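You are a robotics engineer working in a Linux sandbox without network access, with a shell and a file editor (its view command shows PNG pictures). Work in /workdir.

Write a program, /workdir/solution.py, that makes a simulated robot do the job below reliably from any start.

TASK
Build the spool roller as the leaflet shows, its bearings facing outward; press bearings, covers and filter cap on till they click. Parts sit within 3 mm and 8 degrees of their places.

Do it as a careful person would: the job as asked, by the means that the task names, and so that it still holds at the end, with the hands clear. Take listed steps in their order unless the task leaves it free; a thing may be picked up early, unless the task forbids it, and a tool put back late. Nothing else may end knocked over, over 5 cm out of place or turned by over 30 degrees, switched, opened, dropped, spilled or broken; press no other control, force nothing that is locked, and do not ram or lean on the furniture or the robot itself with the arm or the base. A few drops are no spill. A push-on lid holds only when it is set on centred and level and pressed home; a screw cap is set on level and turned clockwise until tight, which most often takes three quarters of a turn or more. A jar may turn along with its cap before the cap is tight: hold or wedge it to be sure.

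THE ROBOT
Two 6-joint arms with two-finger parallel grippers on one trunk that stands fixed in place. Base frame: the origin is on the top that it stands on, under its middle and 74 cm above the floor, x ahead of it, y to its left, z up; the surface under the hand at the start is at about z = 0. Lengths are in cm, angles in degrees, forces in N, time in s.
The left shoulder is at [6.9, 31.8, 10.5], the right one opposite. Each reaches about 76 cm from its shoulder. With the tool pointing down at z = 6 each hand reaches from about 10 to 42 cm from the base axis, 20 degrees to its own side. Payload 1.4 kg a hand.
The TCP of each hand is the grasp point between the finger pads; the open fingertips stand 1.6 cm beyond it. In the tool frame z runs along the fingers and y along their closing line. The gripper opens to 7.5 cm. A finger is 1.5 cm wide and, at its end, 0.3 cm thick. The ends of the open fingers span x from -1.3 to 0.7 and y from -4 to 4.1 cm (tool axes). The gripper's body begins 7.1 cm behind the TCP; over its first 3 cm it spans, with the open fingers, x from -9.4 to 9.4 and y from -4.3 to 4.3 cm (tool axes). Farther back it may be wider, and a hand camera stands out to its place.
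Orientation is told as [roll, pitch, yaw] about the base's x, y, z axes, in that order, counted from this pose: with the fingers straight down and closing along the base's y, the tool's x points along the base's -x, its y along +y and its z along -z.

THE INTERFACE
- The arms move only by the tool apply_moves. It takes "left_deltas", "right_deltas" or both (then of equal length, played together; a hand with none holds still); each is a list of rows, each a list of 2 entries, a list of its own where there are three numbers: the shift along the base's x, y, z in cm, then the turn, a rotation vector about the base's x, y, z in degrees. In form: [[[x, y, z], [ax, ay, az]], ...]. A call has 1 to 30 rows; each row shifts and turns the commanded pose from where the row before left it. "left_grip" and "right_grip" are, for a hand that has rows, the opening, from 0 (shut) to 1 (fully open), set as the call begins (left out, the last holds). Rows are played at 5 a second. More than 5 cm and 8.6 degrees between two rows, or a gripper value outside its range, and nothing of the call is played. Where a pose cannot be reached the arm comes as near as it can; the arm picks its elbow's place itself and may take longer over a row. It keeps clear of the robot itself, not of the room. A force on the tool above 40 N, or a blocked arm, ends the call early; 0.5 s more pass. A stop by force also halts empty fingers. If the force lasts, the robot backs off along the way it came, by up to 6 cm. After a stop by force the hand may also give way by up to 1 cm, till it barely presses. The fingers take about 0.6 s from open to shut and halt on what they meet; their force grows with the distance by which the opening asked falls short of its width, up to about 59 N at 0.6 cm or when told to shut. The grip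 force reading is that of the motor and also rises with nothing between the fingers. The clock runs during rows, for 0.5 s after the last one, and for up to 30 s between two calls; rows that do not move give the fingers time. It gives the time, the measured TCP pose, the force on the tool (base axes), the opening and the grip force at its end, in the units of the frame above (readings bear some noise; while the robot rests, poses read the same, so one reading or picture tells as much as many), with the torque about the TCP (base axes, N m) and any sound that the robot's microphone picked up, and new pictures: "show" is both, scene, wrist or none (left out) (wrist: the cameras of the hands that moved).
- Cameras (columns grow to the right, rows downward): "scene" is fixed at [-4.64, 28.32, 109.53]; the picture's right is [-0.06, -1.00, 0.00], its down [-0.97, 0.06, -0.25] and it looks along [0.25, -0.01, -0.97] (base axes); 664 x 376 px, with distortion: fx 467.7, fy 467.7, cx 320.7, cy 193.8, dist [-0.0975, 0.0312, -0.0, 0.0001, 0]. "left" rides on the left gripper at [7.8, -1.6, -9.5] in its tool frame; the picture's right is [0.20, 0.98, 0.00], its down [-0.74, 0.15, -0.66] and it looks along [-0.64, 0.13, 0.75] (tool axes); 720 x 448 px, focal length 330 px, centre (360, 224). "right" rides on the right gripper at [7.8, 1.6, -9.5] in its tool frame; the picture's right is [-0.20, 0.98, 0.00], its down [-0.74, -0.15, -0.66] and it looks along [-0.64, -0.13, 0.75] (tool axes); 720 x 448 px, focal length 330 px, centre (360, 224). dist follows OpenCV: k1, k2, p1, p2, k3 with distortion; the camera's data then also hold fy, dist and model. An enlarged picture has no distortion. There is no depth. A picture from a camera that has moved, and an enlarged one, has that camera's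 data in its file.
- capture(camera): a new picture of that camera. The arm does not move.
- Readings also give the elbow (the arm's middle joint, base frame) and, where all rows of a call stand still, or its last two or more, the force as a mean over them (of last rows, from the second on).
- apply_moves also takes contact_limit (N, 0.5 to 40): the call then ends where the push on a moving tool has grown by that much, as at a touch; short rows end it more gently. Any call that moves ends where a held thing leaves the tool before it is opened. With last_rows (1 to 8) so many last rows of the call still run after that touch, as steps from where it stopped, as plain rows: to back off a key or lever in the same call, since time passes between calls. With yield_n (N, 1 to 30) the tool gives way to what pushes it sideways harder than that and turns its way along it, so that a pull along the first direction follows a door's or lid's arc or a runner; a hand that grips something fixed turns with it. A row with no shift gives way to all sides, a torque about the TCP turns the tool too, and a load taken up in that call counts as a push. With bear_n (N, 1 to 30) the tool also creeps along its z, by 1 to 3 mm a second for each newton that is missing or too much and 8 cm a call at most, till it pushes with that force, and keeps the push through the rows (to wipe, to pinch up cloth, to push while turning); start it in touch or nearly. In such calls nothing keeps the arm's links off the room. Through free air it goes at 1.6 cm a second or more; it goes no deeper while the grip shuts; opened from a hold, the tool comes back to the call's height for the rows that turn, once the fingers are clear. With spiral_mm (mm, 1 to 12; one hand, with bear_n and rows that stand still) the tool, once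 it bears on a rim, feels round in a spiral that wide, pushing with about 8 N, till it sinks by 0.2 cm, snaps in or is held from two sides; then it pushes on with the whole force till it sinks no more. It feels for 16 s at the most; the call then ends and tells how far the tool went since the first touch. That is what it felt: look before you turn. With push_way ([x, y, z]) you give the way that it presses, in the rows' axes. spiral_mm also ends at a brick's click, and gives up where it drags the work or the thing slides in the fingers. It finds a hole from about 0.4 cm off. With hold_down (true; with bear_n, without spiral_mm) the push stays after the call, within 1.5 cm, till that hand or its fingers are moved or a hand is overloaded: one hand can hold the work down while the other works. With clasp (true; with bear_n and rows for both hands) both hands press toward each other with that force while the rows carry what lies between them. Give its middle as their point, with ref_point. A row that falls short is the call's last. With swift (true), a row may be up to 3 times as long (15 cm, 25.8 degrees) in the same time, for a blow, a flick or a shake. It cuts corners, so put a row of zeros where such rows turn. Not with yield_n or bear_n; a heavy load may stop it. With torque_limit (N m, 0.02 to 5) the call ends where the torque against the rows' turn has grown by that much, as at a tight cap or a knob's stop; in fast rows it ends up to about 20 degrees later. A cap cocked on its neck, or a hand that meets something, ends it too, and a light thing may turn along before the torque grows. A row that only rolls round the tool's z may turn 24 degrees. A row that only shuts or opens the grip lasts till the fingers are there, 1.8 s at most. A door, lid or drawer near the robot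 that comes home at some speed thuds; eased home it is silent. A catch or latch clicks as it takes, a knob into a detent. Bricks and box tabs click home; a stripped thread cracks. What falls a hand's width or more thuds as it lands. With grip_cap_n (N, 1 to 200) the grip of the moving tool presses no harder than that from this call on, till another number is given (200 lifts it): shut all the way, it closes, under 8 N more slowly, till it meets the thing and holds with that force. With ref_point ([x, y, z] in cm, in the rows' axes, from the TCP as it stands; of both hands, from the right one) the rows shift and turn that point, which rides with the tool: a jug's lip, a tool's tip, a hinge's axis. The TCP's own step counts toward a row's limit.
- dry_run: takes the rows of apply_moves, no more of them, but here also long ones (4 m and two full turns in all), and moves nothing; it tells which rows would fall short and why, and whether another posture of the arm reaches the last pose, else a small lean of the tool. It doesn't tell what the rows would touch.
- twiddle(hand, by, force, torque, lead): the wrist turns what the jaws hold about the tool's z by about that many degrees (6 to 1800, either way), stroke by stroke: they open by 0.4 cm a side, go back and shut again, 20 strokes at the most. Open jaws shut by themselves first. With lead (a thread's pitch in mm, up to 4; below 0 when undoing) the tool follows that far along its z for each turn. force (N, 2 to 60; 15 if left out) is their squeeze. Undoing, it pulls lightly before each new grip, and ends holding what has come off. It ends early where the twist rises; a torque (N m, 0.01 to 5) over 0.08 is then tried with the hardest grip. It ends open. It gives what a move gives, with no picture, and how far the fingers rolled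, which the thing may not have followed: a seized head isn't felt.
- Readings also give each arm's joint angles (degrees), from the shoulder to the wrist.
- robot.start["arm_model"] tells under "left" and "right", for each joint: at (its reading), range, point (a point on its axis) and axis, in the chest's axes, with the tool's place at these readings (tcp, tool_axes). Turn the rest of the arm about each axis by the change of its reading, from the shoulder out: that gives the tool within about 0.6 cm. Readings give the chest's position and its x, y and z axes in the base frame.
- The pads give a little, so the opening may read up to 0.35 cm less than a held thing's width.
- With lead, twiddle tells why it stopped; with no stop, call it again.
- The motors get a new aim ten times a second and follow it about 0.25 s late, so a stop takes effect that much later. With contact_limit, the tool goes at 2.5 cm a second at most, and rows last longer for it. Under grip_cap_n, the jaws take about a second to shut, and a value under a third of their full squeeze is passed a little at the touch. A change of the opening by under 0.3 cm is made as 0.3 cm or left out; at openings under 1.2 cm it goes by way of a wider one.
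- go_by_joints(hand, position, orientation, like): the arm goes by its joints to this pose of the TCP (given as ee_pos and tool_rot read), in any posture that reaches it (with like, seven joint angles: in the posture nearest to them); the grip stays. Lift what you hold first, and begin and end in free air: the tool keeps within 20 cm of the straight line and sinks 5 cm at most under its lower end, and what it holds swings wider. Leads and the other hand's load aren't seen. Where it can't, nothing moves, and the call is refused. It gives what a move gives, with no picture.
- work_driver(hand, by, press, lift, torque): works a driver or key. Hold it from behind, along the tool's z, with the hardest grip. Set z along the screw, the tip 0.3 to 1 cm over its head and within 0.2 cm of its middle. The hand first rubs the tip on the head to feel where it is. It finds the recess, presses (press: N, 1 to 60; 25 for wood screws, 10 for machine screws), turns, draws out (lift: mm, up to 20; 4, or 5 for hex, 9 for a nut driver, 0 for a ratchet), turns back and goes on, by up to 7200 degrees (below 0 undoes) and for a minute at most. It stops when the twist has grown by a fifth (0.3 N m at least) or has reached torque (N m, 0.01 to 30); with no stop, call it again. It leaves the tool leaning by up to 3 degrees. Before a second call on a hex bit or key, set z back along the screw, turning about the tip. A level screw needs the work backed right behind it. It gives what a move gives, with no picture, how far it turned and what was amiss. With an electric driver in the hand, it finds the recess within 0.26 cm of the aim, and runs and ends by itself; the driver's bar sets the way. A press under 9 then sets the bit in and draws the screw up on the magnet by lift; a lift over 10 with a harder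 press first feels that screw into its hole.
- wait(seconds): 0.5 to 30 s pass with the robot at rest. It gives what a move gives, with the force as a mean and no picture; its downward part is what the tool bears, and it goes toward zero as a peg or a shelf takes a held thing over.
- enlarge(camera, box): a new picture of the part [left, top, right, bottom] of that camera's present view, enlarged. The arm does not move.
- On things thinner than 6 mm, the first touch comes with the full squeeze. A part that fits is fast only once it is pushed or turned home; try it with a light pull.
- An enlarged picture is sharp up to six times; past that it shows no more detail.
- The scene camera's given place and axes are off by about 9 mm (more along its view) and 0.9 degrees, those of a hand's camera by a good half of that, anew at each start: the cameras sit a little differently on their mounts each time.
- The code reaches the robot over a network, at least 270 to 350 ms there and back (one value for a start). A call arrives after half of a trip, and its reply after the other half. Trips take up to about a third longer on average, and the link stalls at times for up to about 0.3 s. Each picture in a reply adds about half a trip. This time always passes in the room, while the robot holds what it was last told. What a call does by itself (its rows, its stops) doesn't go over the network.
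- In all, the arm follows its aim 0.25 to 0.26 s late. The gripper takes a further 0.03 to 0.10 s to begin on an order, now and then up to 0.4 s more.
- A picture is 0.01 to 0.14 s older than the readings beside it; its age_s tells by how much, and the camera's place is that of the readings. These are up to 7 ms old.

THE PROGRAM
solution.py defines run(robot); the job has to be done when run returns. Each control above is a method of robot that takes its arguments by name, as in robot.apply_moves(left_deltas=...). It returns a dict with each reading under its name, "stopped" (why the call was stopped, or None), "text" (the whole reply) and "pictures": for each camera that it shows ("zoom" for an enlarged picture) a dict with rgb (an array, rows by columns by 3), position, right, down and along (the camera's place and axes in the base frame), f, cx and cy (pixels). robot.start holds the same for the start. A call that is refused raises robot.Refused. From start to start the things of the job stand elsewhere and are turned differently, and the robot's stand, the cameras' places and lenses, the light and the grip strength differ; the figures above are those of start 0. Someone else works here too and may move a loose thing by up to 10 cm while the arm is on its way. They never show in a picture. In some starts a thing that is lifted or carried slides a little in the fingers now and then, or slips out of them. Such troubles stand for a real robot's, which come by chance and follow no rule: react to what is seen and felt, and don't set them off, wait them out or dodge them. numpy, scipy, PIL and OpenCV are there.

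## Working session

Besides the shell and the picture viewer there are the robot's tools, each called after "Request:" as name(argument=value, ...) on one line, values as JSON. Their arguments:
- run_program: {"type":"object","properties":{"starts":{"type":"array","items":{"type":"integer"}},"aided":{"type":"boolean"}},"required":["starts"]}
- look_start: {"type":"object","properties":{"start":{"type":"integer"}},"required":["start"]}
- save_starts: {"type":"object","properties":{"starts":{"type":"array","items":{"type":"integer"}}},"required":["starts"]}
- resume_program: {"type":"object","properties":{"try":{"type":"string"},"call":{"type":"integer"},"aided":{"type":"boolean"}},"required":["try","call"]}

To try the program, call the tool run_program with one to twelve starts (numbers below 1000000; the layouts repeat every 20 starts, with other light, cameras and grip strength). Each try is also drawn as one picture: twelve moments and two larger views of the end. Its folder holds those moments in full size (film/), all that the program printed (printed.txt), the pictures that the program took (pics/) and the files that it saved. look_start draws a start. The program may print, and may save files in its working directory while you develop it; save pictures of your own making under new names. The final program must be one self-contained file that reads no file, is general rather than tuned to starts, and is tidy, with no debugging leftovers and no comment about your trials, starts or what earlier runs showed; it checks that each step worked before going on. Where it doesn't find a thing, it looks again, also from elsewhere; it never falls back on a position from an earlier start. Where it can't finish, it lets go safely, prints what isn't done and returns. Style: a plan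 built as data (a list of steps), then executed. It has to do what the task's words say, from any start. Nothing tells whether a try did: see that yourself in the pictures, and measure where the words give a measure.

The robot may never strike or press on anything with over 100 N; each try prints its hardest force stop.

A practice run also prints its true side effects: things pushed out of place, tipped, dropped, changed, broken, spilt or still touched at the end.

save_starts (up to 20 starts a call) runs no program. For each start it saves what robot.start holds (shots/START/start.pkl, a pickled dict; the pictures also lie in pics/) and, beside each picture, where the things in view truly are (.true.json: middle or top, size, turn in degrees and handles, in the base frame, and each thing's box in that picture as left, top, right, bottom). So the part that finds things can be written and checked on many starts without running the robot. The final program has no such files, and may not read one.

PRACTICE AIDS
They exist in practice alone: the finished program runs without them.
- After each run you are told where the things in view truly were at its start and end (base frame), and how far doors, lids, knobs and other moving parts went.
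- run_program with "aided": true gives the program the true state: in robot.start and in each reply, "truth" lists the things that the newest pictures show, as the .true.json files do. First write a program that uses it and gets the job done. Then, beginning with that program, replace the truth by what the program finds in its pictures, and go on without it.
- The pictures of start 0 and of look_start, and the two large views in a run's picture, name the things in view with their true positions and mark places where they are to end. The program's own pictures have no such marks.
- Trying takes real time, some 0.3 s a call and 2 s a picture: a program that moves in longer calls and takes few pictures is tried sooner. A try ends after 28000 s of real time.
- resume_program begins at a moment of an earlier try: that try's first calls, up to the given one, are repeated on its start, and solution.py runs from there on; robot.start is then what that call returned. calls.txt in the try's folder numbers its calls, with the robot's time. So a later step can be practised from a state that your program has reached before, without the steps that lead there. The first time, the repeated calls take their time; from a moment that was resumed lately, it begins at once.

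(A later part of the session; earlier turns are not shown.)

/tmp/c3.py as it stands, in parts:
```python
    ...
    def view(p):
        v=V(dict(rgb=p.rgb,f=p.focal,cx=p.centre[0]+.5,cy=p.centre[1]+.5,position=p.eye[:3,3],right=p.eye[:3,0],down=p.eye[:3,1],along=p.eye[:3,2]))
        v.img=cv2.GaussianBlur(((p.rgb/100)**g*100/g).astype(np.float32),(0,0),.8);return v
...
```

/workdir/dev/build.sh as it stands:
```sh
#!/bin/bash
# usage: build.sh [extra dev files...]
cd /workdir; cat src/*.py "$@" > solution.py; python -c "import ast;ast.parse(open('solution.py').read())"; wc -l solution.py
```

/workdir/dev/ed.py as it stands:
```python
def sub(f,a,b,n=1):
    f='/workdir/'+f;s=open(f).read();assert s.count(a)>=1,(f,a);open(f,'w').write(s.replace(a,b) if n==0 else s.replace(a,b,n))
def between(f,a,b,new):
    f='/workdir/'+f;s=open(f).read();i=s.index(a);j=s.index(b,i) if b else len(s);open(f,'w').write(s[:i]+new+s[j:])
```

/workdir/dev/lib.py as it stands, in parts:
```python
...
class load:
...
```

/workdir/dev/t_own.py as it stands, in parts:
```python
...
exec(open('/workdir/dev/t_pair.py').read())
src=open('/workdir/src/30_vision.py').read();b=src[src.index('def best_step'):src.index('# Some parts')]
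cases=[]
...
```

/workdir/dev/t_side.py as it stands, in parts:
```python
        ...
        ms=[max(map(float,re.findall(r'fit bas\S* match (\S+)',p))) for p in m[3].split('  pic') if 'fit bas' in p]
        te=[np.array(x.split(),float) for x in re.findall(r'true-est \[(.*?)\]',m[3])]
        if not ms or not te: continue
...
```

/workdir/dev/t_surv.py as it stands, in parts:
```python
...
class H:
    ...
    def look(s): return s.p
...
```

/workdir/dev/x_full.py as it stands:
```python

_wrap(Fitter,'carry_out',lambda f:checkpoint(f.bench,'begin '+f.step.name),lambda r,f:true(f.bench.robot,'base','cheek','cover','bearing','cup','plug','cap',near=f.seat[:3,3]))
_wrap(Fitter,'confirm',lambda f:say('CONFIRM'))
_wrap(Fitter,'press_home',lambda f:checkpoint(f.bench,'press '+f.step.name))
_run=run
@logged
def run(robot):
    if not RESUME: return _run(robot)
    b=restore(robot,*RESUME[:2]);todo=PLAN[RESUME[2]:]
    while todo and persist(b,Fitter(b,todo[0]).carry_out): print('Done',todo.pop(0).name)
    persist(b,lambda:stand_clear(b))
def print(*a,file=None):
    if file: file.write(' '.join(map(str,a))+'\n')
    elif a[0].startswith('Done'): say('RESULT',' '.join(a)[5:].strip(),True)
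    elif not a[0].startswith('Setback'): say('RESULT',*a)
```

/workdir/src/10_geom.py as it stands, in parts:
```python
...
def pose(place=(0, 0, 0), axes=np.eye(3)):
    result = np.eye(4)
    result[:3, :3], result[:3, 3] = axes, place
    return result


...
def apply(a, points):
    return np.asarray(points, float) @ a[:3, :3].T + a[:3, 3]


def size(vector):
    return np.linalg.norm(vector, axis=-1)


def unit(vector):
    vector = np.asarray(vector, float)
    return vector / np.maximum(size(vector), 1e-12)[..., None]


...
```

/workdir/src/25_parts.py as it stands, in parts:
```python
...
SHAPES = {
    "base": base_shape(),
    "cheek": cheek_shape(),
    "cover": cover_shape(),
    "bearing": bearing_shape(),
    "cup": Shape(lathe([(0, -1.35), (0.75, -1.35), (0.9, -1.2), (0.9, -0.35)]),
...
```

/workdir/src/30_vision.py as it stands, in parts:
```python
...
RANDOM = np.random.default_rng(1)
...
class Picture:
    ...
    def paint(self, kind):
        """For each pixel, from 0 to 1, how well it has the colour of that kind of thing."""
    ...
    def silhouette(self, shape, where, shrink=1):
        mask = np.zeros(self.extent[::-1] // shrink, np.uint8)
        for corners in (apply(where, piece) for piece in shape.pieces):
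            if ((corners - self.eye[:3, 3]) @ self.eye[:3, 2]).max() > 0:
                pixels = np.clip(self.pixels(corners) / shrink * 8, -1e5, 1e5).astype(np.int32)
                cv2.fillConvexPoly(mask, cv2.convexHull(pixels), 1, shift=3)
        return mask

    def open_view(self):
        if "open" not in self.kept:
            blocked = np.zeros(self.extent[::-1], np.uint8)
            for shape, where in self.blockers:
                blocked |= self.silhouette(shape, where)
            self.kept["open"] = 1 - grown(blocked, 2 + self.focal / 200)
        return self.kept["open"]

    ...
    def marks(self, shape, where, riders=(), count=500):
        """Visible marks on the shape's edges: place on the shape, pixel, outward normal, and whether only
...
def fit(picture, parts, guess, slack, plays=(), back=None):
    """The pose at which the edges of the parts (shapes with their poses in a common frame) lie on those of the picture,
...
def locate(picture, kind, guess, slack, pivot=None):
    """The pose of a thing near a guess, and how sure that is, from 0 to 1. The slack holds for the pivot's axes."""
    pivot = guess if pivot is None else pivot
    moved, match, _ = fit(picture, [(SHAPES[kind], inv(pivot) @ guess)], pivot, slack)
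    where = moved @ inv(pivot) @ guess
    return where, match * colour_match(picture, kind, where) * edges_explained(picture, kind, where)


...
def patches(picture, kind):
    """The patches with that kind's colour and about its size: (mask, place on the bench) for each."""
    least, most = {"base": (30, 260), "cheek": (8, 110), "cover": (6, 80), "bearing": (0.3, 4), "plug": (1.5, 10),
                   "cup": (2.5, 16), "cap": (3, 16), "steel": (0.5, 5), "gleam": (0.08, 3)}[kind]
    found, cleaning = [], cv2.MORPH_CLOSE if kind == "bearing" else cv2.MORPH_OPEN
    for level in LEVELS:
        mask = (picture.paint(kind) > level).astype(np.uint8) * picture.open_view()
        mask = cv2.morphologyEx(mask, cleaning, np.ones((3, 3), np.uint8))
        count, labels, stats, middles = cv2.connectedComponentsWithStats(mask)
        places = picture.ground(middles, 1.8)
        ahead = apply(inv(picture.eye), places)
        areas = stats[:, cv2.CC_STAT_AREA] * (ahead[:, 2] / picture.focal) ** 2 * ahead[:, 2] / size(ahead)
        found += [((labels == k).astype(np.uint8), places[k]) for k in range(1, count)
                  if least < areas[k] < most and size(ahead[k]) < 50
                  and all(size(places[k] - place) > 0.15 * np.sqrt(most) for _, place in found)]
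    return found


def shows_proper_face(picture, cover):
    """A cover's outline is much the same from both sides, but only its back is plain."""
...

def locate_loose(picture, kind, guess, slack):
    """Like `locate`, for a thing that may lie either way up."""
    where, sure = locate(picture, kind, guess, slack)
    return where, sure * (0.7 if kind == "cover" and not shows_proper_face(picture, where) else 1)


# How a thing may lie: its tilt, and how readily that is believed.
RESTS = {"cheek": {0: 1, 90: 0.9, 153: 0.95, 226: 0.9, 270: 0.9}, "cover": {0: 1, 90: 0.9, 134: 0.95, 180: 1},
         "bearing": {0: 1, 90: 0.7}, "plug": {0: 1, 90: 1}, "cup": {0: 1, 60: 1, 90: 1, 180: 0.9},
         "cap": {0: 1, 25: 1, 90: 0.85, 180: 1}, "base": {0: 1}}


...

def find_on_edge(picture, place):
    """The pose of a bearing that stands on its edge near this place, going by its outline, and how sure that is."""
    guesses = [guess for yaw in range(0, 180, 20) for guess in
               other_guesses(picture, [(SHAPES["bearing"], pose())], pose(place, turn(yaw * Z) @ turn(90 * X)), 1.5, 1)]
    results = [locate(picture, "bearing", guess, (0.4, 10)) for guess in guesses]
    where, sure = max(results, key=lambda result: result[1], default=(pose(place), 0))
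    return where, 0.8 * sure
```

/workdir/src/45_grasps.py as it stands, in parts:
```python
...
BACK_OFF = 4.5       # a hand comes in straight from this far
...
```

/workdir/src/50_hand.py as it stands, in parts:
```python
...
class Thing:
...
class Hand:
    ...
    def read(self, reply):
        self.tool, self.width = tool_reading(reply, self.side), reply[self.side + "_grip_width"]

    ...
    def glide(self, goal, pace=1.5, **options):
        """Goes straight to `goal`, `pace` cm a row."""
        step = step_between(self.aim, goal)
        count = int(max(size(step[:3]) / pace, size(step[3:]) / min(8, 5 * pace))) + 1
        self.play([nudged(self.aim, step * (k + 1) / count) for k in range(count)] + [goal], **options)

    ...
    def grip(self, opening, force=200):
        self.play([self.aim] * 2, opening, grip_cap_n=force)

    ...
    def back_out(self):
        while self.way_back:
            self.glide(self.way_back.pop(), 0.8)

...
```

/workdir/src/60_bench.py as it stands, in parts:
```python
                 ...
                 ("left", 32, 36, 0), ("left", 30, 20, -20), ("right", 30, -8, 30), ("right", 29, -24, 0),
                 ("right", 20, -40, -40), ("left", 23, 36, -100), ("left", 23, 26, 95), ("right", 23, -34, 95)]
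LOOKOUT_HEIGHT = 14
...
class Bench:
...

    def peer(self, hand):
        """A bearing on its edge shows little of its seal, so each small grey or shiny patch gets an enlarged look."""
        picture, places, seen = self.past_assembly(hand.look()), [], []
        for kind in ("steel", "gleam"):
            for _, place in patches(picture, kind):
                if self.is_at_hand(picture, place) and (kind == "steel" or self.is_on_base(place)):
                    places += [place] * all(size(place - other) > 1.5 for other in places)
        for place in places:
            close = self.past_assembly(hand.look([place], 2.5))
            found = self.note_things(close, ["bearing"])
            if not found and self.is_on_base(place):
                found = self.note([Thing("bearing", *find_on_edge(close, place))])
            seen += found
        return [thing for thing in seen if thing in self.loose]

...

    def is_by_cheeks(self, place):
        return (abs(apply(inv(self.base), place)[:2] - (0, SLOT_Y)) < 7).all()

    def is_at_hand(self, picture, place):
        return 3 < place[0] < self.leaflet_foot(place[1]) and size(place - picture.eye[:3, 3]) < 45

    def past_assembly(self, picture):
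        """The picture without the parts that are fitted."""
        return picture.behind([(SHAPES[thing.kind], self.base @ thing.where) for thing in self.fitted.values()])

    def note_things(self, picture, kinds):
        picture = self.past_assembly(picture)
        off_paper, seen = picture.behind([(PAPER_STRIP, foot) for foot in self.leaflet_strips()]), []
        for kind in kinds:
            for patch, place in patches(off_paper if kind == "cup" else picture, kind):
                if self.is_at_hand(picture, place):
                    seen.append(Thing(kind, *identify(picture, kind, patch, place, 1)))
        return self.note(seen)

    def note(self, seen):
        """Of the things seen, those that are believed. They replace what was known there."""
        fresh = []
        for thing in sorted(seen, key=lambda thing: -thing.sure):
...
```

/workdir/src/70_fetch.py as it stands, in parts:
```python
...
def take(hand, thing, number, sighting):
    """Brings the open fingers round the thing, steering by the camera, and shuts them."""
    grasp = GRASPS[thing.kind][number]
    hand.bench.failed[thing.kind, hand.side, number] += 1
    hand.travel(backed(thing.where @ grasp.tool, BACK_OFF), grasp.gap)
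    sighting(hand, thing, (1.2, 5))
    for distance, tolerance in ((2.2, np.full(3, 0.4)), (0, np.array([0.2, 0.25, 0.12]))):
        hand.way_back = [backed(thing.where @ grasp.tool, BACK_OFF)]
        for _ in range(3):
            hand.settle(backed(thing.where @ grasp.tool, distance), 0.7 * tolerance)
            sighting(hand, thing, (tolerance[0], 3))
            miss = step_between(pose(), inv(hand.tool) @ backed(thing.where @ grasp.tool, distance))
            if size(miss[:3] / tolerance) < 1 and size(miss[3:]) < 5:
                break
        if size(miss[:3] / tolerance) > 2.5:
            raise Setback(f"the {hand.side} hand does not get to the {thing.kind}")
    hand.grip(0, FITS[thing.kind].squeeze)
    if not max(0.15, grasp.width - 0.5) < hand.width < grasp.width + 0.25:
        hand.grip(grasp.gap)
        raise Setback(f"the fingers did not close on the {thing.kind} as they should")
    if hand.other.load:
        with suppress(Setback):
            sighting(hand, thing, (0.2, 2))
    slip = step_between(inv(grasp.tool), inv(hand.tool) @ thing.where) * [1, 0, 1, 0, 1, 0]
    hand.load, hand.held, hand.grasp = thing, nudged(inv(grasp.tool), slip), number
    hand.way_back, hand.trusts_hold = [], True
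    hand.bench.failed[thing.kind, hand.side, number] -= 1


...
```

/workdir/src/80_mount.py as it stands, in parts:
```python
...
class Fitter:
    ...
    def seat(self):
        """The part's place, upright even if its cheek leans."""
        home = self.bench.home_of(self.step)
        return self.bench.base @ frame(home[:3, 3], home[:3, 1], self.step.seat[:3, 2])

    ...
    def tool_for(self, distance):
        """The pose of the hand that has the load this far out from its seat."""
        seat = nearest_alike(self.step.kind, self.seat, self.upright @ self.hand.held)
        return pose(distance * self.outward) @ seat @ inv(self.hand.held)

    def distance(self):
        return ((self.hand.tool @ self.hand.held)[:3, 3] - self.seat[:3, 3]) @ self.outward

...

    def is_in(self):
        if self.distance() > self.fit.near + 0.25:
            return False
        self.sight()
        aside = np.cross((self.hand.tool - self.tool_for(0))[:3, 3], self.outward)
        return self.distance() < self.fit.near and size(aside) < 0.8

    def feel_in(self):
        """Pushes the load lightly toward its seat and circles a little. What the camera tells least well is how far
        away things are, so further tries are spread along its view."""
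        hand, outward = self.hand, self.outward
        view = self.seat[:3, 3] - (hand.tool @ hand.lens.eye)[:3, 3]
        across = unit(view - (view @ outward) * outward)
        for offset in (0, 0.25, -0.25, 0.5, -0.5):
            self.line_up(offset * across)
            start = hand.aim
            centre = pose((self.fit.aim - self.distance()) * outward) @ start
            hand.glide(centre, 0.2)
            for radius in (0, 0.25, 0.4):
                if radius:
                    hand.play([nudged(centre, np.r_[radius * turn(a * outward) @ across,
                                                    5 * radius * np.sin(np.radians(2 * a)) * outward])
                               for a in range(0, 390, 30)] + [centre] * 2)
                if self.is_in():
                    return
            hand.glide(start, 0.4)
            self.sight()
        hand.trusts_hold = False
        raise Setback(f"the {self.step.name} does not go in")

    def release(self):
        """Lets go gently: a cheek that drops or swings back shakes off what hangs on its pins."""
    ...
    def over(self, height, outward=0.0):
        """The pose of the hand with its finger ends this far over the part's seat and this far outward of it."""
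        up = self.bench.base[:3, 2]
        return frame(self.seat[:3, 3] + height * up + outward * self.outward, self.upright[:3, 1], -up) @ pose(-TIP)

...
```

```bash
cd /workdir && cat > /tmp/e.py <<'EOF'
exec(open('/workdir/dev/ed.py').read())
f='src/80_mount.py'
between(f,'    def release(self):','    def over(self','''    def release(self):
        """Lets go gently: a cheek that drops or swings back shakes off what hangs on its pins.
        By a cover the hand stays well inward, where its fingers hold cover and cheek together as they leave."""
        hand, step, outward, base = self.hand, self.step, self.outward, self.bench.base
        where = pose(max(self.distance(), 0) * outward) @ self.seat if step.cheek else self.seat
        ease = ((hand.tool - hand.aim)[:3, 3] @ outward) * outward - 0.25 * Z * bool(step.cheek)
        up = -hand.aim[:3, 2]
        if step.kind == "cover":
            ease -= 0.25 * outward + np.clip((hand.tool @ hand.held - base @ step.seat)[2, 3], 0, 0.2) * Z
            up = base[:3, 2] - 0.04 * outward
        hand.glide(pose(ease) @ hand.aim)
        self.bench.fitted[step.name] = Thing(step.kind, inv(base) @ where)
        hand.load, hand.way_back = None, [pose(BACK_OFF * up) @ hand.aim]
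        hand.grip(hand.width + (0.5 if step.cheek else 1.2))
        if step.kind == "bearing":
            out = (hand.tool @ hand.held - base @ step.seat)[:3, 3] @ outward
            hand.glide(pose(np.clip(0.7 - out, 0, 0.45) * outward) @ hand.aim, 0.15)
        hand.glide(pose(2.4 * up) @ hand.aim, 0.15)
        hand.back_out()

''')
EOF
python3 /tmp/e.py; cat > dev/b.sh <<'EOF'
#!/bin/bash
# b.sh RUN pattern before max : lines before a setback
grep -v "^  pic\|^   fit\|^TRUE" /workdir/runs/$1/log.txt | grep -B$3 "SETBACK.*$2" | head -${4:-$(($3+1))} | sed "s/  */ /g; s/\b0\././g; s/ () {}//; s/ moved.*//; s/\[ /[/g; s/{'grip_cap_n': \([0-9]*\)}/cap\1/" | cut -c1-120; echo
EOF
chmod +x dev/b.sh; b=dev/b.sh; $b 036_start70 "fell short" 3; $b 036_start71 "fell short" 3; $b 036_start73 "fell short" 3; $b 036_start76 "fell short" 3; $b 036_start71 "not be gripped" 14; $b 036_start71 "not close" 3 9; $b 036_start74 "not close" 3
```

```text
 locate cover sure .82 at [23.28 17.84 1.92] tilt 134
ROUTE cover [('l', 45, 'narrow')] cpu 3
TAKE left cover narrow [23.28 17.84 1.92]
SETBACK the left hand fell short

 locate cheek sure .48 at [23.16 35.72 5.57] tilt 11
 locate cheek sure .49 at [23.16 35.72 5.58] tilt 11
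HELD left slip [.07 .01 -.06 -.04 -.17 -.12]
SETBACK the left hand fell short

 follow cover sure .73 at [35.6 21.44 .78] tilt 156
 #1144 t1959 l 2 (0,) cap40 [36.08 18.2 1.97] err [-.76 .02 .35] F [-.3 .6 -.2] w 2.71 37.2 
 #1145 t1962 l 9 [37.79 18.14 2.06] err [-.55 -.02 .01] F [-1.6 .3 .1] w 2.71 37.0 
SETBACK the left hand fell short

TAKE left cover back [16.94 25.82 .93]
 #877 t1751 l 6 (4.2,) {} [16.91 29.09 6.91] err [.11 .1 .19] F [-.5 . .3] w 4.19 .1 
 follow cover sure .77 at [16.96 25.56 1.01] tilt 177
SETBACK the left hand fell short

 locate bearing sure .00 at [24.29 5.66 2.72] tilt 90
 locate bearing sure .18 at [25.68 4.84 1.07] tilt 107
 locate bearing sure .24 at [25.67 4.49 .76] tilt 121
 locate bearing sure .01 at [24.86 5.62 2.59] tilt 81
 locate bearing sure .01 at [24.82 5.6 2.57] tilt 77
 locate bearing sure .01 at [28.39 10.95 2. ] tilt 100
 locate bearing sure .27 at [28.1 10.92 1.51] tilt 76
 locate bearing sure .10 at [28.52 10.24 .98] tilt 84
 locate bearing sure .20 at [27.03 10.35 1.43] tilt 91
 locate bearing sure .26 at [27.98 9.93 1.53] tilt 114
 locate bearing sure .16 at [27.98 10.55 2.36] tilt 111
 locate bearing sure .02 at [28.74 11.1 2.98] tilt 95
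 locate bearing sure .03 at [28.77 10.89 2.51] tilt 72
 locate bearing sure .69 at [25.3 15.75 .22] tilt 107
SETBACK the bearing could not be gripped as it lay

 follow bearing sure .41 at [30.03 3.18 4.7 ] tilt 90
 #726 t1189 l 2 (0,) cap30 [30.31 3.45 6.67] err [.04 -.05 .06] F [-1.5 .9 -.1] w .03 .1 
 #727 t1190 l 2 (1.9,) cap200 [30.34 3.43 6.66] err [.07 -.07 .05] F [.2 -.2 .9] w 1.95 .1 
SETBACK the fingers did not close on the bearing as they should
--
 follow cover sure .77 at [41.29 -14.34 .96] tilt 11
 #892 t1465 r 2 (0,) cap40 [40.13 -17.71 2.91] err [. .01 -.19] F [.1 -.1 .2] w 1.09 35.7 
 #893 t1466 r 2 (4.2,) cap200 [40.12 -17.69 2.91] err [-.01 .03 -.19] F [.5 -.2 -.3] w 4.19 .1 
SETBACK the fingers did not close on the cover as they should

 follow plug sure .83 at [30.28 59.42 2.32] tilt 3
 #1193 t2178 l 2 (0,) cap4 [30.28 59.45 4.52] err [.1 -.11 -.01] F [.8 -.3 -.3] w 1.5 4.6 
 #1194 t2179 l 2 (3.4,) cap200 [30.32 59.42 4.49] err [.14 -.14 -.04] F [-.3 .7 -.3] w 3.4 .0 
SETBACK the fingers did not close on the plug as they should
```

```bash
cd /workdir; grep -n "final\|'fits'" dev/x_log.py | cut -c1-220; for r in 70 71 73 76; do grep -i -m2 "reach" runs/036_start$r/log.txt | cut -c1-200; done;  grep -n -B1 -A3 "fell short" runs/036_start71/log.txt | cut -c1-150; ls runs/036_start71; grep -n "def play\|Hand,'play'" -A6 dev/x_log.py | cut -c1-260
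```

```text
18:        LOG[p.n]['fits'].append(([(n,at) for n,(_,at) in zip(names,parts)],guess,r[0],r[1],slack))
19:        LOG[p.n].setdefault('final',[]).extend((n,r[0]@at) for n,(_,at) in zip(names,parts) if n!='hand')
42:        finally: pickle.dump(LOG,open('log.pkl','wb'));pickle.dump(CHECK,open('check.pkl','wb'));OUT.flush()
44:def _final(name):
49:        finally: QUIET.pop()
51:            if r[1]>.15 or name!='identify': LOG[picture.n].setdefault('final',[]).append((kind,r[0]))
56:for _n in ('identify','follow','locate'): _final(_n)
 #333 t584 r 6 () {} [ 42.18 -15.25   6.36] err [-0.23 -0.03 -0.73] F [-2.1  0.2 -1.6] w 1.11 38.8 right hand out of reach, approached as far as the arm can: row 5 (row 5: joint 4 at its end (1 is at 
  SETBACK in play the left hand fell short left hand out of reach, approached as far as the arm can: row 6 (row 6: the arm would meet the robot's body; short by 0.5 cm and 5.0 degrees)
  SETBACK in play the left hand fell short left hand out of reach, approached as far as the arm can: row 2 (row 2: the arm would meet the robot's body; short by 1.3 cm and 5.0 degrees)
  SETBACK in play the left hand fell short left hand out of reach, approached as far as the arm can: row 4 (row 4: joint 4 at its end (1 is at the shoulder); short by 0.8 cm and 0.0 degrees)
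  SETBACK in play the left hand fell short left hand out of reach, approached as far as the arm can: row 2 (row 2: the arm would meet the robot's body; short by 0.6 cm and 1.0 degrees)
 #880 t1754 l 3 () {} [16.7  28.96  6.01] err [ 0.11  0.15 -0.74] F [ 0.6  1.2 -0.8] w 4.19 0.1 left hand out of reach, approached as far as the arm can: row 2 (row 2: the arm would meet the robot's b
286-HELD left slip [ 0.07  0.01 -0.06 -0.04 -0.17 -0.12]
287:SETBACK the left hand fell short
288:  SETBACK in play the left hand fell short left hand out of reach, approached as far as the arm can: row 2 (row 2: the arm would meet the robot's 
289-===== CHECKPOINT 123 begin far cheek
290-  pic 53 left f 439
291-   locate cheek sure 0.38 at [18.45 13.43  8.65] tilt 25 moved [ 0.01  0.    0.    0.06 -0.02 -0.05]
calls.txt
check.pkl
film
film.png
log.pkl
log.txt
pics
printed.txt
solution.py
23:def play(self,aims,*a,**k):
24-    try:
25-        _play(self,aims,*a,**k);r=self.robot.last
26-    except Setback as e:
27-        say('  SETBACK in play',e,EXTRA(self.robot.last));raise
28-    say(' #%d t%.0f'%(self.robot.n,r['clock']),self.side[0],len(aims),a,k,self.tool[:3,3],'err',step_between(self.aim,self.tool)[:3],'F',np.array(r[self.side+'_contact_force']),'w',self.width,r[self.side+'_grasp_force'],EXTRA(r));return r
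29-Hand.play=play
```

```bash
cd /workdir && dev/build.sh dev/x_log.py dev/x_full.py; cat > dev/t_edge.py <<'EOF'
exec(open('/workdir/dev/lib.py').read())
import re
R=[]
for d in sorted(glob.glob('/workdir/runs/0[23]*')):
    run=d.split('/')[-1]
    if not os.path.exists(d+'/log.pkl'): continue
    P=None;n=None
    for l in open(d+'/log.txt'):
        if l.startswith('  pic'): n=int(l.split()[1])
        m=re.match(r'   (identify|locate) bearing sure (\S+) at \[(.*?)\] tilt (\d+)',l)
        if m and float(m[2])>.3:
            P=P or load(run);D=P.L[n]
            if D['held']: continue
            at=np.array(m[3].split(),float);W=[w for k,w in D['final'] if k=='bearing' and size(w[:3,3]-at)<.02]
            if not W: continue
            w=W[-1];T=[t for t in D['truth'] if t['name'].endswith('bearing')]
            t=min(T,key=lambda t:size(t['centre']-at),default=None);ok=t is not None and size(t['centre']-at)<1.6
            if ok and abs(w[2,2])>.8: 
                if RANDOM.random()>.05: continue
            p=P[n];e=abs(unit(apply(inv(w),p.eye[:3,3]))[2]);s=p.silhouette(SHAPES['bearing'],w)*p.open_view()>0
            R.append((run,n,ok,m[1],float(m[2]),at,int(m[4]),e,p.paint('steel')[s].mean(),p.paint('bearing')[s].mean(),t and t.get('tilt'),w,D['f'],p.paint('wood')[s].mean()))
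pickle.dump(R,open('/tmp/edge.pkl','wb'))
for name,S in (('flat true',[r for r in R if r[2] and abs(r[6]-90)>53]),('edge true',[r for r in R if r[2] and abs(r[6]-90)<=53 and abs((r[10] or 0)-90)<40]),('edge wrong tilt',[r for r in R if r[2] and abs(r[6]-90)<=53 and abs((r[10] or 0)-90)>=40]),('false seal seen',[r for r in R if not r[2] and r[7]>.35]),('false edge-on',[r for r in R if not r[2] and r[7]<=.35])):
    print(name,len(S),'locate',sum(r[3]=='locate' for r in S))
    if S:
      for k,f in (('sure',lambda r:r[4]),('z',lambda r:r[5][2]),('|t-90|',lambda r:abs(r[6]-90)),('eye',lambda r:r[7]),('steel',lambda r:r[8]),('red',lambda r:r[9]),('wood',lambda r:r[13])):
        print('  ',k,np.nanpercentile([f(r) for r in S],[5,25,50,75,95]).round(2),end='')
    print()
EOF
timeout 570 python3 dev/t_edge.py 2>&1 | sed 's/  */ /g'
```

```text
2174 solution.py
Traceback (most recent call last):
 File "/workdir/dev/t_edge.py", line 6, in <module>
 if not os.path.exists(d+'/log.pkl'): continue
 ^^
NameError: name 'os' is not defined. Did you forget to import 'os'?
```

```bash
cd /workdir && sed -i 's/^import re$/import re,os/' dev/t_edge.py; timeout 570 python3 dev/t_edge.py 2>&1 | sed 's/  */ /g'
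```

```text
flat true 29 locate 7
 sure [0.62 0.7 0.79 0.88 0.92] z [1.33 1.55 1.79 1.99 2.28] |t-90| [85. 86. 87. 88. 88.6] eye [0.7 0.82 0.89 0.92 0.94] steel [0.2 0.28 0.39 0.46 0.55] red [0.27 0.29 0.31 0.33 0.35] wood [0.06 0.1 0.14 0.21 0.31]
edge true 8 locate 2
 sure [0.45 0.5 0.54 0.6 0.7 ] z [0.75 0.8 0.82 0.83 0.84] |t-90| [0. 0. 0.5 1. 1. ] eye [0.36 0.37 0.37 0.37 0.48] steel [0.28 0.33 0.34 0.36 0.36] red [0.13 0.13 0.14 0.15 0.18] wood [0.38 0.38 0.41 0.42 0.42]
edge wrong tilt 1 locate 0
 sure [0.36 0.36 0.36 0.36 0.36] z [1.71 1.71 1.71 1.71 1.71] |t-90| [14. 14. 14. 14. 14.] eye [0.01 0.01 0.01 0.01 0.01] steel [0.12 0.12 0.12 0.12 0.12] red [0.17 0.17 0.17 0.17 0.17] wood [0.54 0.54 0.54 0.54 0.54]
false seal seen 311 locate 37
 sure [0.57 0.71 0.77 0.85 0.92] z [1.12 1.54 1.9 2.12 2.42] |t-90| [75.5 84. 85. 86. 88. ] eye [0.6 0.75 0.85 0.94 0.99] steel [0.07 0.21 0.35 0.53 0.7 ] red [0.17 0.25 0.3 0.34 0.4 ] wood [0. 0.07 0.15 0.24 0.34]
false edge-on 191 locate 167
 sure [0.32 0.4 0.48 0.62 0.74] z [0.22 1.34 1.86 2.48 3.1 ] |t-90| [ 2. 7.5 19. 24. 47.5] eye [0.01 0.02 0.02 0.02 0.1 ] steel [0. 0.14 0.35 0.72 0.99] red [0. 0. 0. 0. 0.21] wood [0. 0.01 0.24 0.98 1. ]
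```

```bash
cd /workdir && cat > /tmp/t.py <<'EOF'
exec(open('/workdir/dev/lib.py').read())
R=pickle.load(open('/tmp/edge.pkl','rb'))
S=[r for r in R if not r[2] and r[7]<=.35]
print(Counter(r[0] for r in S))
for r in S:
    if abs(r[6]-90)<13 and .6<r[5][2]<2.7 and r[13]<.45 and r[4]>.4:
        p=load(r[0])[r[1]] ;print(r[0][1:3]+r[0][-2:],r[1],r[4],r[5].round(1),r[6],'e%.2f s%.2f r%.2f'%(r[7],r[8],r[9]),len(p.marks(SHAPES['bearing'],r[11])[0]))
F=[r for r in R if not r[2] and r[7]>.35]
print([(r[0][-2:],r[1],r[4],r[5].round().tolist(),r[6]) for r in F if abs(r[5][0]-24.3)>1.5 and abs(r[5][0]-19.3)>1.5][:25])
EOF
timeout 570 python3 /tmp/t.py 2>&1 | sed 's/  */ /g; s/\.0\b//g'
```

```text
Counter({'035_start61': 111, '036_start71': 57, '034_start50': 6, '034_start49': 3, '034_start55': 3, '035_start67': 3, '034_start57': 2, '028_start47': 1, '028_start51': 1, '028_start52': 1, '028_start59': 1, '035_start63': 1, '036_start72': 1})
2851 8 0.45 [25.9 47.6 1.7] 92 e0.03 s0.00 r0.85 45
3455 45 0.54 [36.8 54.2 2.4] 91 e0.01 s0.00 r0.71 13
3455 467 0.64 [27.1 28.3 1.6] 86 e0.01 s0.03 r0.16 118
3457 355 0.5 [34.1 64.4 2.2] 83 e0.01 s0.00 r0.83 45
3561 199 0.48 [32.4 13.2 2.1] 83 e0.05 s0.30 r0.00 305
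3561 200 0.63 [25.3 22.5 1.6] 92 e0.02 s0.96 r0.00 115
3561 200 0.62 [25.3 21.9 2.6] 92 e0.02 s0.97 r0.00 106
3561 200 0.61 [25.2 22.6 0.8] 92 e0.02 s0.97 r0.00 250
3561 213 0.62 [25.8 25.6 1.6] 92 e0.02 s0.00 r0.00 89
3561 241 0.78 [26.2 16.6 1.7] 84 e0.02 s0.20 r0.17 252
3561 258 0.51 [28.7 10.3 2.4] 78 e0.24 s1.00 r0.00 54
3561 261 0.44 [30.6 6.5 1.9] 86 e0.02 s0.95 r0.00 87
3561 277 0.46 [30.5 5.6 1.1] 88 e0.04 s0.98 r0.00 73
3561 277 0.43 [30.5 5.8 1.5] 89 e0.02 s0.92 r0.00 69
3561 293 0.45 [35.8 6.1 1.9] 79 e0.01 s0.45 r0.00 223
3561 293 0.6 [35.2 7.2 2. ] 78 e0.00 s0.43 r0.00 84
3671 125 0.47 [25.2 23.6 2.6] 87 e0.01 s0.24 r0.00 139
3671 190 0.44 [30.2 14. 1.4] 92 e0.02 s0.99 r0.00 253
3671 242 0.59 [30.6 7.5 1.8] 97 e0.02 s0.91 r0.00 127
3671 242 0.63 [29.8 7.4 2.7] 83 e0.02 s0.91 r0.00 254
[('41', 1, 0.79, [26, -4, 2], 8), ('41', 1, 0.75, [27, 2, 2], 8), ('47', 1, 0.73, [26, 1, 2], 8), ('48', 7, 0.86, [21, 2, 2], 4), ('48', 167, 0.92, [22, -10, 2], 4), ('49', 338, 0.41, [23, 50, 2], 112), ('50', 707, 0.39, [26, 20, 1], 10), ('53', 2, 0.81, [26, -16, 2], 5), ('53', 2, 0.84, [27, -22, 2], 7), ('53', 231, 0.79, [26, -16, 2], 6), ('53', 231, 0.83, [27, -22, 2], 8), ('53', 243, 0.77, [27, -15, 2], 5), ('53', 261, 0.69, [27, -15, 2], 5), ('55', 270, 0.49, [35, 56, 2], 89), ('55', 487, 0.75, [38, 55, 3], 10), ('55', 496, 0.61, [37, 54, 2], 103), ('55', 503, 0.76, [32, 35, 2], 4), ('61', 1, 0.71, [26, -4, 2], 9), ('61', 1, 0.79, [27, 2, 2], 11), ('61', 230, 0.69, [23, 41, 2], 12), ('61', 276, 0.33, [30, 14, 0], 94), ('61', 284, 0.33, [33, 16, 2], 91), ('63', 7, 0.7, [23, -4, 2], 3), ('65', 4, 0.42, [33, 61, 2], 15), ('67', 1, 0.75, [26, 1, 2], 8)]
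```

```bash
cd /workdir && cat > /tmp/e.py <<'EOF'
exec(open('/workdir/dev/ed.py').read())
import re
f='src/30_vision.py'
s=open('/workdir/'+f).read()
s=s[:s.index('def find_on_edge')]
s=re.sub(r' +"gleam": grey.*\n','',s).replace(', "gleam": (0.08, 3)','')
open('/workdir/'+f,'w').write(s)
between(f,'def locate_loose(','# How a thing may lie','''def locate_loose(picture, kind, guess, slack):
    """Like `locate`, for a thing that may lie any way up. Much else looks like a bearing seen squarely on its edge."""
    where, sure = locate(picture, kind, guess, slack)
    if kind == "cover" and not shows_proper_face(picture, where):
        sure *= 0.7
    if kind == "bearing" and abs(unit(apply(inv(where), picture.eye[:3, 3]))[2]) < 0.12:
        sure *= 0.4
    return where, sure


''')
f='src/60_bench.py'
between(f,'    def peer(self, hand):','    def is_by_cheeks(','''    def peer(self, hand):
        """A bearing on its edge shows little of its seal, so each small grey patch gets an enlarged look."""
        picture, places, seen = self.past_assembly(hand.look()), [], []
        for _, place in patches(picture, "steel"):
            if self.is_at_hand(picture, place) and all(size(place - other) > 1.5 for other in places):
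                places.append(place)
                seen += self.note_things(hand.look([place], 2.5), ["bearing"])
        return [thing for thing in seen if thing in self.loose]

''')
sub(f,'''        return self.note(seen)

    def note(self, seen):
        """Of the things seen, those that are believed. They replace what was known there."""
''','')
sub(f,'''    def note_things(self, picture, kinds):
''','''    def note_things(self, picture, kinds):
        """The things of these kinds that the picture shows. They replace what was known there."""
''')
sub(f,'''("right", 23, -34, 95)]''','''("right", 23, -34, 95),
                 ("left", 38, 30, -100), ("left", 38, 18, 95)]''')
EOF
python3 /tmp/e.py; grep -n "gleam\|is_on_base\|\.note(" src/*; o(){ grep -E "^(OFF|SETB|=====.*in hand)" runs/$1/log.txt | grep -B${3:-16} -m1 "$2 does not go in" | sed 's/  */ /g; s/\b0\././g; s/\[ /[/g; s/true-est/e/; s/OFF //; s/\(\.[0-9]\)[0-9]\( [^]]*\)\?\] e/\1\2] e/' | awk '{printf "%s; ", $0}'; echo; echo; }; o 036_start72 "far cover" 8; o 036_start76 "near cover" 22; o 036_start73 bearing 14; o 036_start71 cap 12; grep "^TRUE" runs/036_start72/log.txt | sed -n 8p | cut -c1-10; grep -A400 "far cover has fallen" runs/036_start72/log.txt | grep -m3 "^TAKE\|^ROUTE"
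```

```text
[-.41 -.3 1. ] [-1.0 -.31 -.17] e [-.04 .21 .5 ]; [-.18 -.39 .74] [-. -.8 -.04] e [-.16 .13 .5 ]; [-.38 -.08 .9 ] [-.2 -.57 -.44] e [-.15 .17 .37]; [.34 .53 .98] [.0 -.21 .32] e [-.12 .14 .39]; [.3 .15 .86] [-.1 .26 .13] e [-.09 .18 .43]; [.35 .4 .95] [.0 .15 .04] e [-.09 .11 .49]; [.27 .7 .68] [-.2 -.93 .01] e [-.15 .21 .43]; [.1 .89 .96] [.0 -1.01 . ] e [-.08 .15 .43]; SETBACK the far cover does not go in; 

[-.65 3.67 1.8 ] [2.1 1.23 -.61] e [-.11 -.04 .06]; [.01 .13 1.79] [-.3 -.2 .44] e [-.1 -.1 -. ]; [. .16 .84] [-.1 -.35 -.32] e [-.06 .01 -.01]; [-.01 -.07 .98] [.7 .34 .11] e [-.15 -.14 -.03]; [.03 -.27 .56] [.0 .17 -.12] e [-.06 -.05 .02]; [-.09 -.43 .65] [-.2 .31 -.3 ] e [.02 -.06 .12]; [-.07 -.15 1.05] [1.0 .37 -.29] e [-.06 -.07 .07]; [-.05 -.09 .97] [-.6 -.32 -.3 ] e [-.03 -.05 -.06]; [-.19 -.25 .9 ] [.0 .07 .25] e [-.11 -.08 -.01]; [-.1 -.44 .64] [-1. .1 .0] e [-.01 -.06 .01]; [-.17 -.18 .81] [.5 -.11 .22] e [-.08 -.07 .01]; [.07 .29 .89] [-.2 .03 .14] e [-.11 -.02 .04]; [.15 .03 .68] [-.8 .43 -.31] e [.03 -.02 .06]; [-. .24 .78] [.4 -.75 .09] e [-.09 -.1 .19]; [-.29 -.44 .99] [.3 .44 .14] e [-.09 -.12 .16]; [-.2 -.52 .67] [-.9 1.28 -.19] e [.01 -.08 .08]; [-.26 -.14 .93] [-.0 1.07 -.33] e [-.03 -.05 .06]; [.17 .33 .85] [.3 -.65 .62] e [-.11 -.04 .12]; [.39 .51 .92] [-.3 .54 -.21] e [-.03 -.02 . ]; [.29 .31 1.01] [.2 -.06 .23] e [-.06 -.11 .11]; [.33 .02 .68] [-.6 .7 -.22] e [.04 -.06 .08]; [.06 .19 .99] [.7 -.17 .21] e [-.09 -.04 .1 ]; SETBACK the near cover does not go in; 

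[.36 -.37 1.88] [.4 .06 .1 ] e [.06 -.39 .34]; [.35 -.38 1.88] [.4 .1 .06] e [.07 -.38 .36]; [.31 -.16 1.77] [.3 -1.44 -.28] e [.05 -.42 .24]; [-.02 -.83 2.06] [.8 .21 .22] e [.04 -.42 .35]; [-. -1.01 1.82] [.8 -.0 .33] e [. -.44 .34]; [-.09 -1.02 1.84] [.3 .04 -.15] e [.07 -.44 .33]; [-.08 -.88 1.86] [.2 -.01 .1 ] e [.06 -.45 .39]; [-.02 -.96 2.1 ] [.0 -.1 -.39] e [-.04 -.4 .44]; [.62 -.26 1.88] [.4 -. .19] e [-.03 -.45 .33]; [.59 -.15 1.91] [.4 .06 .14] e [-.06 -.42 .43]; [.59 -.14 1.89] [.3 .11 .14] e [-.05 -.42 .42]; [.58 -.14 1.9 ] [.3 .12 .14] e [-.05 -.41 .42]; [.5 -.11 1.23] [.4 -2.6 -.13] e [-.05 -.42 .24]; [.56 -.08 1.91] [.2 -1.66 -.39] e [.16 -.45 .21]; SETBACK the second far bearing does not go in; 

[-.21 .32 1.94] [.4 1.01 .03] e [-.11 .09 . ]; [.37 -.11 1.97] [.1 .23 .1 ] e [-.11 -. -.03]; [.34 -.2 .69] [-.6 -1.08 .22] e [.01 -.02 -.05]; [.35 -.22 .66] [-.4 -1.05 .02] e [-. .01 -.02]; [.33 -.24 .71] [-.1 -.8 -.2] e [.02 .03 -.07]; [.42 -.09 1.81] [-.2 -1.06 -.16] e [.04 -.03 -.07]; [-.31 .23 1.99] [.1 .11 .19] e [.07 -.03 -.05]; [-.48 .05 1.99] [-.2 .05 -.03] e [.04 -.04 -.05]; [-.36 -.1 .65] [-.2 .35 .01] e [-.08 .01 -.01]; [-.38 -.09 .65] [-.1 -.07 -.22] e [-.07 . -.01]; [-.4 -.09 .67] [-.3 -.44 -.43] e [-.04 . -.03]; [-.34 .01 1.91] [.1 .4 -.23] e [-.1 . -.07]; SETBACK the filter cap does not go in; 

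TRUE [('ch
ROUTE cover [('l', 29, 'back'), ('r', 34, 'end'), ('l', 0, 'mount')] cpu 4
TAKE left cover back [36.36 23.87  1.06]
TAKE right cover end [19.55 -1.94  7.96]
```

```bash
cd /workdir && cat > /tmp/e.py <<'EOF'
exec(open('/workdir/dev/ed.py').read())
f='src/80_mount.py'
sub(f,'''    def is_in(self):''','''    def push_in(self, offset):
        """Pushes the load lightly toward its seat. The soft joints let it stray on the way; if it then meets a rim,
        the push is repeated with that allowed for. Gives the pose that the last push began at."""
        hand, outward, start = self.hand, self.outward, self.hand.aim
        stroke = pose((self.fit.aim - self.distance()) * outward)
        hand.glide(stroke @ start, 0.2)
        for _ in range(2):
            stray = np.cross(outward, np.cross((hand.tool - self.tool_for(0))[:3, 3] - offset, outward))
            if self.distance() < self.fit.touch - 0.25 or size(stray) < 0.1:
                break
            start = pose(-stray) @ start
            hand.glide(pose(0.2 * outward) @ start, 0.4)
            hand.glide(stroke @ start, 0.2)
        return start

    def is_in(self):''')
sub(f,'''        """Pushes the load lightly toward its seat and circles a little. What the camera tells least well is how far
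        away things are, so further tries are spread along its view."""''','''        """Pushes the load in, circling a little if it sticks. What the camera tells least well is how far away
        things are, so further tries are spread along its view."""''')
sub(f,'''            start = hand.aim
            centre = pose((self.fit.aim - self.distance()) * outward) @ start
            hand.glide(centre, 0.2)
''','''            start, centre = self.push_in(offset * across), hand.aim
''')
EOF
python3 /tmp/e.py; for r in runs/036_* runs/035_*; do awk -v r=${r: -2} '/^ROUTE/{route=$0; gsub(/[^a-z0-9 ]/,"",route); n=split(route,a," "); g=a[n-7] a[n-6] a[n-5] ">" a[n-3]} /in hand.*cover/{on=1;name=substr($6,1,1)} /^FEEL/{if(on==1)on=2} /^OFF/{if(on==2){s=$0; sub(/.*true-est/,"",s); gsub(/ +/," ",s); printf "%s%s %s%s\n", r,name,g,s; on=0}}' $r/log.txt; done | sed 's/\b0\././g; s/\[ /[/' | sort -k2,2 | awk '{printf "%s; ",$0}'; echo; dev/b.sh 036_start76 "not be gripped" 2 80 | tail -14
```

```text
74f cover>44 [-.1 .12 .13]; 66f r11rib>2 [. .02 -.04]; 68n r11rib>2 [.03 -.06 .1 ]; 71f r19edges>46 [-.02 -.1 -.05]; 63f r21edges>0 [-.11 .07 .03]; 70f r23edges>2 [-.01 -.11 -.08]; 72f r23edges>2 [-.16 .47 .12]; 75f r23edges>2 [-.06 -.01 .02]; 62f r24edges>0 [.01 .05 .17]; 70n r29back>0 [.1 -.11 .05]; 74f r29back>0 [-.05 . -.01]; 73f r32end>0 [-. .09 .2 ]; 74f r32end>0 [-.17 -.01 -.08]; 75n r32end>0 [.08 .01 -.04]; 76f r32end>0 [.03 .02 .16]; 77f r32end>0 [-.01 .02 -.01]; 71n r32end>2 [.02 -.09 .07]; 73f r32end>2 [.02 -. .07]; 77n r32end>2 [-. -.14 .06]; 60n r34end>0 [-.02 -.03 .09]; 62n r34end>0 [.05 -.04 -.01]; 64n r34end>0 [.06 -.12 .02]; 65n r34end>0 [-.22 .02 -.13]; 69n r34end>0 [.05 -.04 .05]; 72f r34end>0 [-.1 .08 .41]; 73f r34end>0 [.04 -.01 .07]; 74f r34end>0 [-.1 -.04 .01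]; 74n r34end>0 [.05 -.07 .09]; 76n r34end>0 [-.06 .01 -.01]; 77n r34end>0 [-.02 -.15 .03]; 63n r4rib>0 [-.04 -.1 . ]; 64f r4rib>0 [-.05 .13 .17]; 65n r4rib>0 [-.03 -.1 -.06]; 65n r4rib>0 [-.06 -.18 .15]; 65n r4rib>0 [.03 -.11 -.01]; 66n r4rib>0 [-.02 -.29 .18]; 67f r4rib>0 [-.05 .08 -.02]; 67n r4rib>0 [.05 -.07 .03]; 71n r4rib>0 [-. .01 -.04]; 72f r4rib>0 [-.04 .33 .12]; 72f r4rib>0 [-.11 .23 .41]; 72f r4rib>0 [-.12 .01 .11]; 72n r4rib>0 [.11 -.13 -.04]; 73n r4rib>0 [-.01 -.04 -. ]; 75f r4rib>0 [-.08 -.03 -.01]; 75n r4rib>0 [.03 .01 .07]; 76n r4rib>0 [-.01 .04 -.04]; 76n r4rib>0 [-.07 -.04 .09]; 60f r6rib>2 [-.02 -.07 -.03]; 61n r6rib>2 [.04 -.08 .01]; 69f r6rib>2 [-.07 -.05 -.01]; 70n r6rib>2 [-.02 -.09 -.04]; 74f r6rib>2 [.01 -.05 -.11]; 75f r6rib>2 [-.07 -.02 .23]; 61f r9rib>0 [-.06 .02 -.02]; 
SETBACK the cover could not be gripped as it lay
--
 #854 t1676 l 12 () {'contact_limit': 8} [18.29 18.1 1.6 ] err [. . .] F [-.3 .2 1.1] w .31 .9 stopped in row 9 (left ha
 #855 t1678 l 7 [18.34 18.78 5.77] err [.01 .1 -.29] F [.4 -.6 -.9] w .31 .0 
SETBACK the cover could not be gripped as it lay
--
 #863 t1703 l 12 () {'contact_limit': 8} [19.09 19.77 1.56] err [. . .] F [-.8 .2 -.6] w .4 .1 stopped in row 11 (left h
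 #864 t1705 l 7 [18.98 20.07 5.9 ] err [.01 -.04 -.15] F [.5 . -.5] w .4 .1 
SETBACK the cover could not be gripped as it lay
--
 #872 t1733 l 8 () {'contact_limit': 8} [16.72 20.66 2.6 ] err [-.22 .07 -.02] F [-.2 . .6] w .4 .0 
 #873 t1735 l 7 [16.88 20.61 6.94] err [-.03 . -.18] F [-1.3 -1.2 -1.5] w .37 .2 
SETBACK the cover could not be gripped as it lay
```

```bash
cd /workdir && for r in runs/03[56]_* runs/028_*; do echo -n "${r: -2}:"; grep "(0,) {'grip_cap_n': 4}" $r/log.txt | sed 's/.* w //' | awk '{printf "%s ",$1}'; done; echo; grep -A25 "not close on the plug" runs/036_start74/log.txt | grep "identify plug\|ROUTE"; grep -A200 "not close on the plug" runs/036_start74/log.txt | grep "^ #" | sed -n 6,22p | sed 's/.* w //' | awk '{printf "%s/%s ",$1,$2}'; echo; grep -n "wide" src/25_parts.py; python3 dev/relb.py 035 | tail -3 | cut -c1-600
```

```text
60:1.67 61:1.68 1.72 1.68 1.72 1.88 1.88 62:1.82 1.63 1.63 63:1.58 64:1.66 65:66:1.66 67:1.54 1.72 1.84 68:69:1.67 70:1.59 71:1.6 72:1.61 73:1.58 74:1.5 1.65 75:76:1.58 77:1.66 41:1.54 1.59 1.63 47:1.6 1.76 1.6 48:1.7 51:1.66 52:1.6 54:1.6 56:1.6 59:1.6 
   identify plug sure 0.72 at [30.04 59.76  1.68] tilt 3
   identify plug sure 0.87 at [29.99 59.63  2.05] tilt 3
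ROUTE plug [('l', 10, 'mount')] cpu 4
3.4/0.0 3.4/0.1 3.4/0.0 3.4/0.0 1.65/5.9 1.65/5.9 1.65/5.2 1.65/6.0 1.65/5.7 1.65/6.8 1.65/5.8 1.65/6.2 1.65/5.8 1.65/5.9 2.85/0.0 2.85/0.1 2.85/0.0 
78:    **{f"plug {mm} wide": Shape(PLUG * [1, mm / 20, 1], paint="plug") for mm in range(16, 21)},
67 n d.35 .3>.5 (-0 11 26) | n d.48 .4>.6 (-4 -2 20) | f d.39 .3>.5 (7 11 21) | f d.43 .3>.4 (3 14 12)
68 n d.38 .3>.4 (-0 21 24) | n d.41 .3>.4 (8 11 30)
69 n d.41 .4>.5 (-4 5 9) | n d.53 .5>.5 (-0 1 11) | f d.49 .4>.5 (7 12 20) | f d.55 .5>.6 (8 8 8)
```

```bash
cd /workdir && cat > /tmp/e.py <<'EOF'
exec(open('/workdir/dev/ed.py').read())
sub('src/70_fetch.py','''    if not max(0.15, grasp.width - 0.5) < hand.width''','''    give = 0.8 if thing.kind == "plug" else 0.5
    if not max(0.15, grasp.width - give) < hand.width''')
EOF
python3 /tmp/e.py; dev/build.sh; python3 -m pyflakes solution.py 2>&1 | head; dev/build.sh dev/x_log.py dev/x_full.py; grep -n "CAP" dev/x_full.py dev/x_log.py | cut -c1-140
```

```text
2050 solution.py
python3.13: No module named pyflakes
2171 solution.py
dev/x_log.py:5:CAP=[1600];LOG=[];OUT=open('log.txt','w')
dev/x_log.py:36:            s.n+=1;assert s.n<CAP[0],'too long';s.last=f(**a);return s.last
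```

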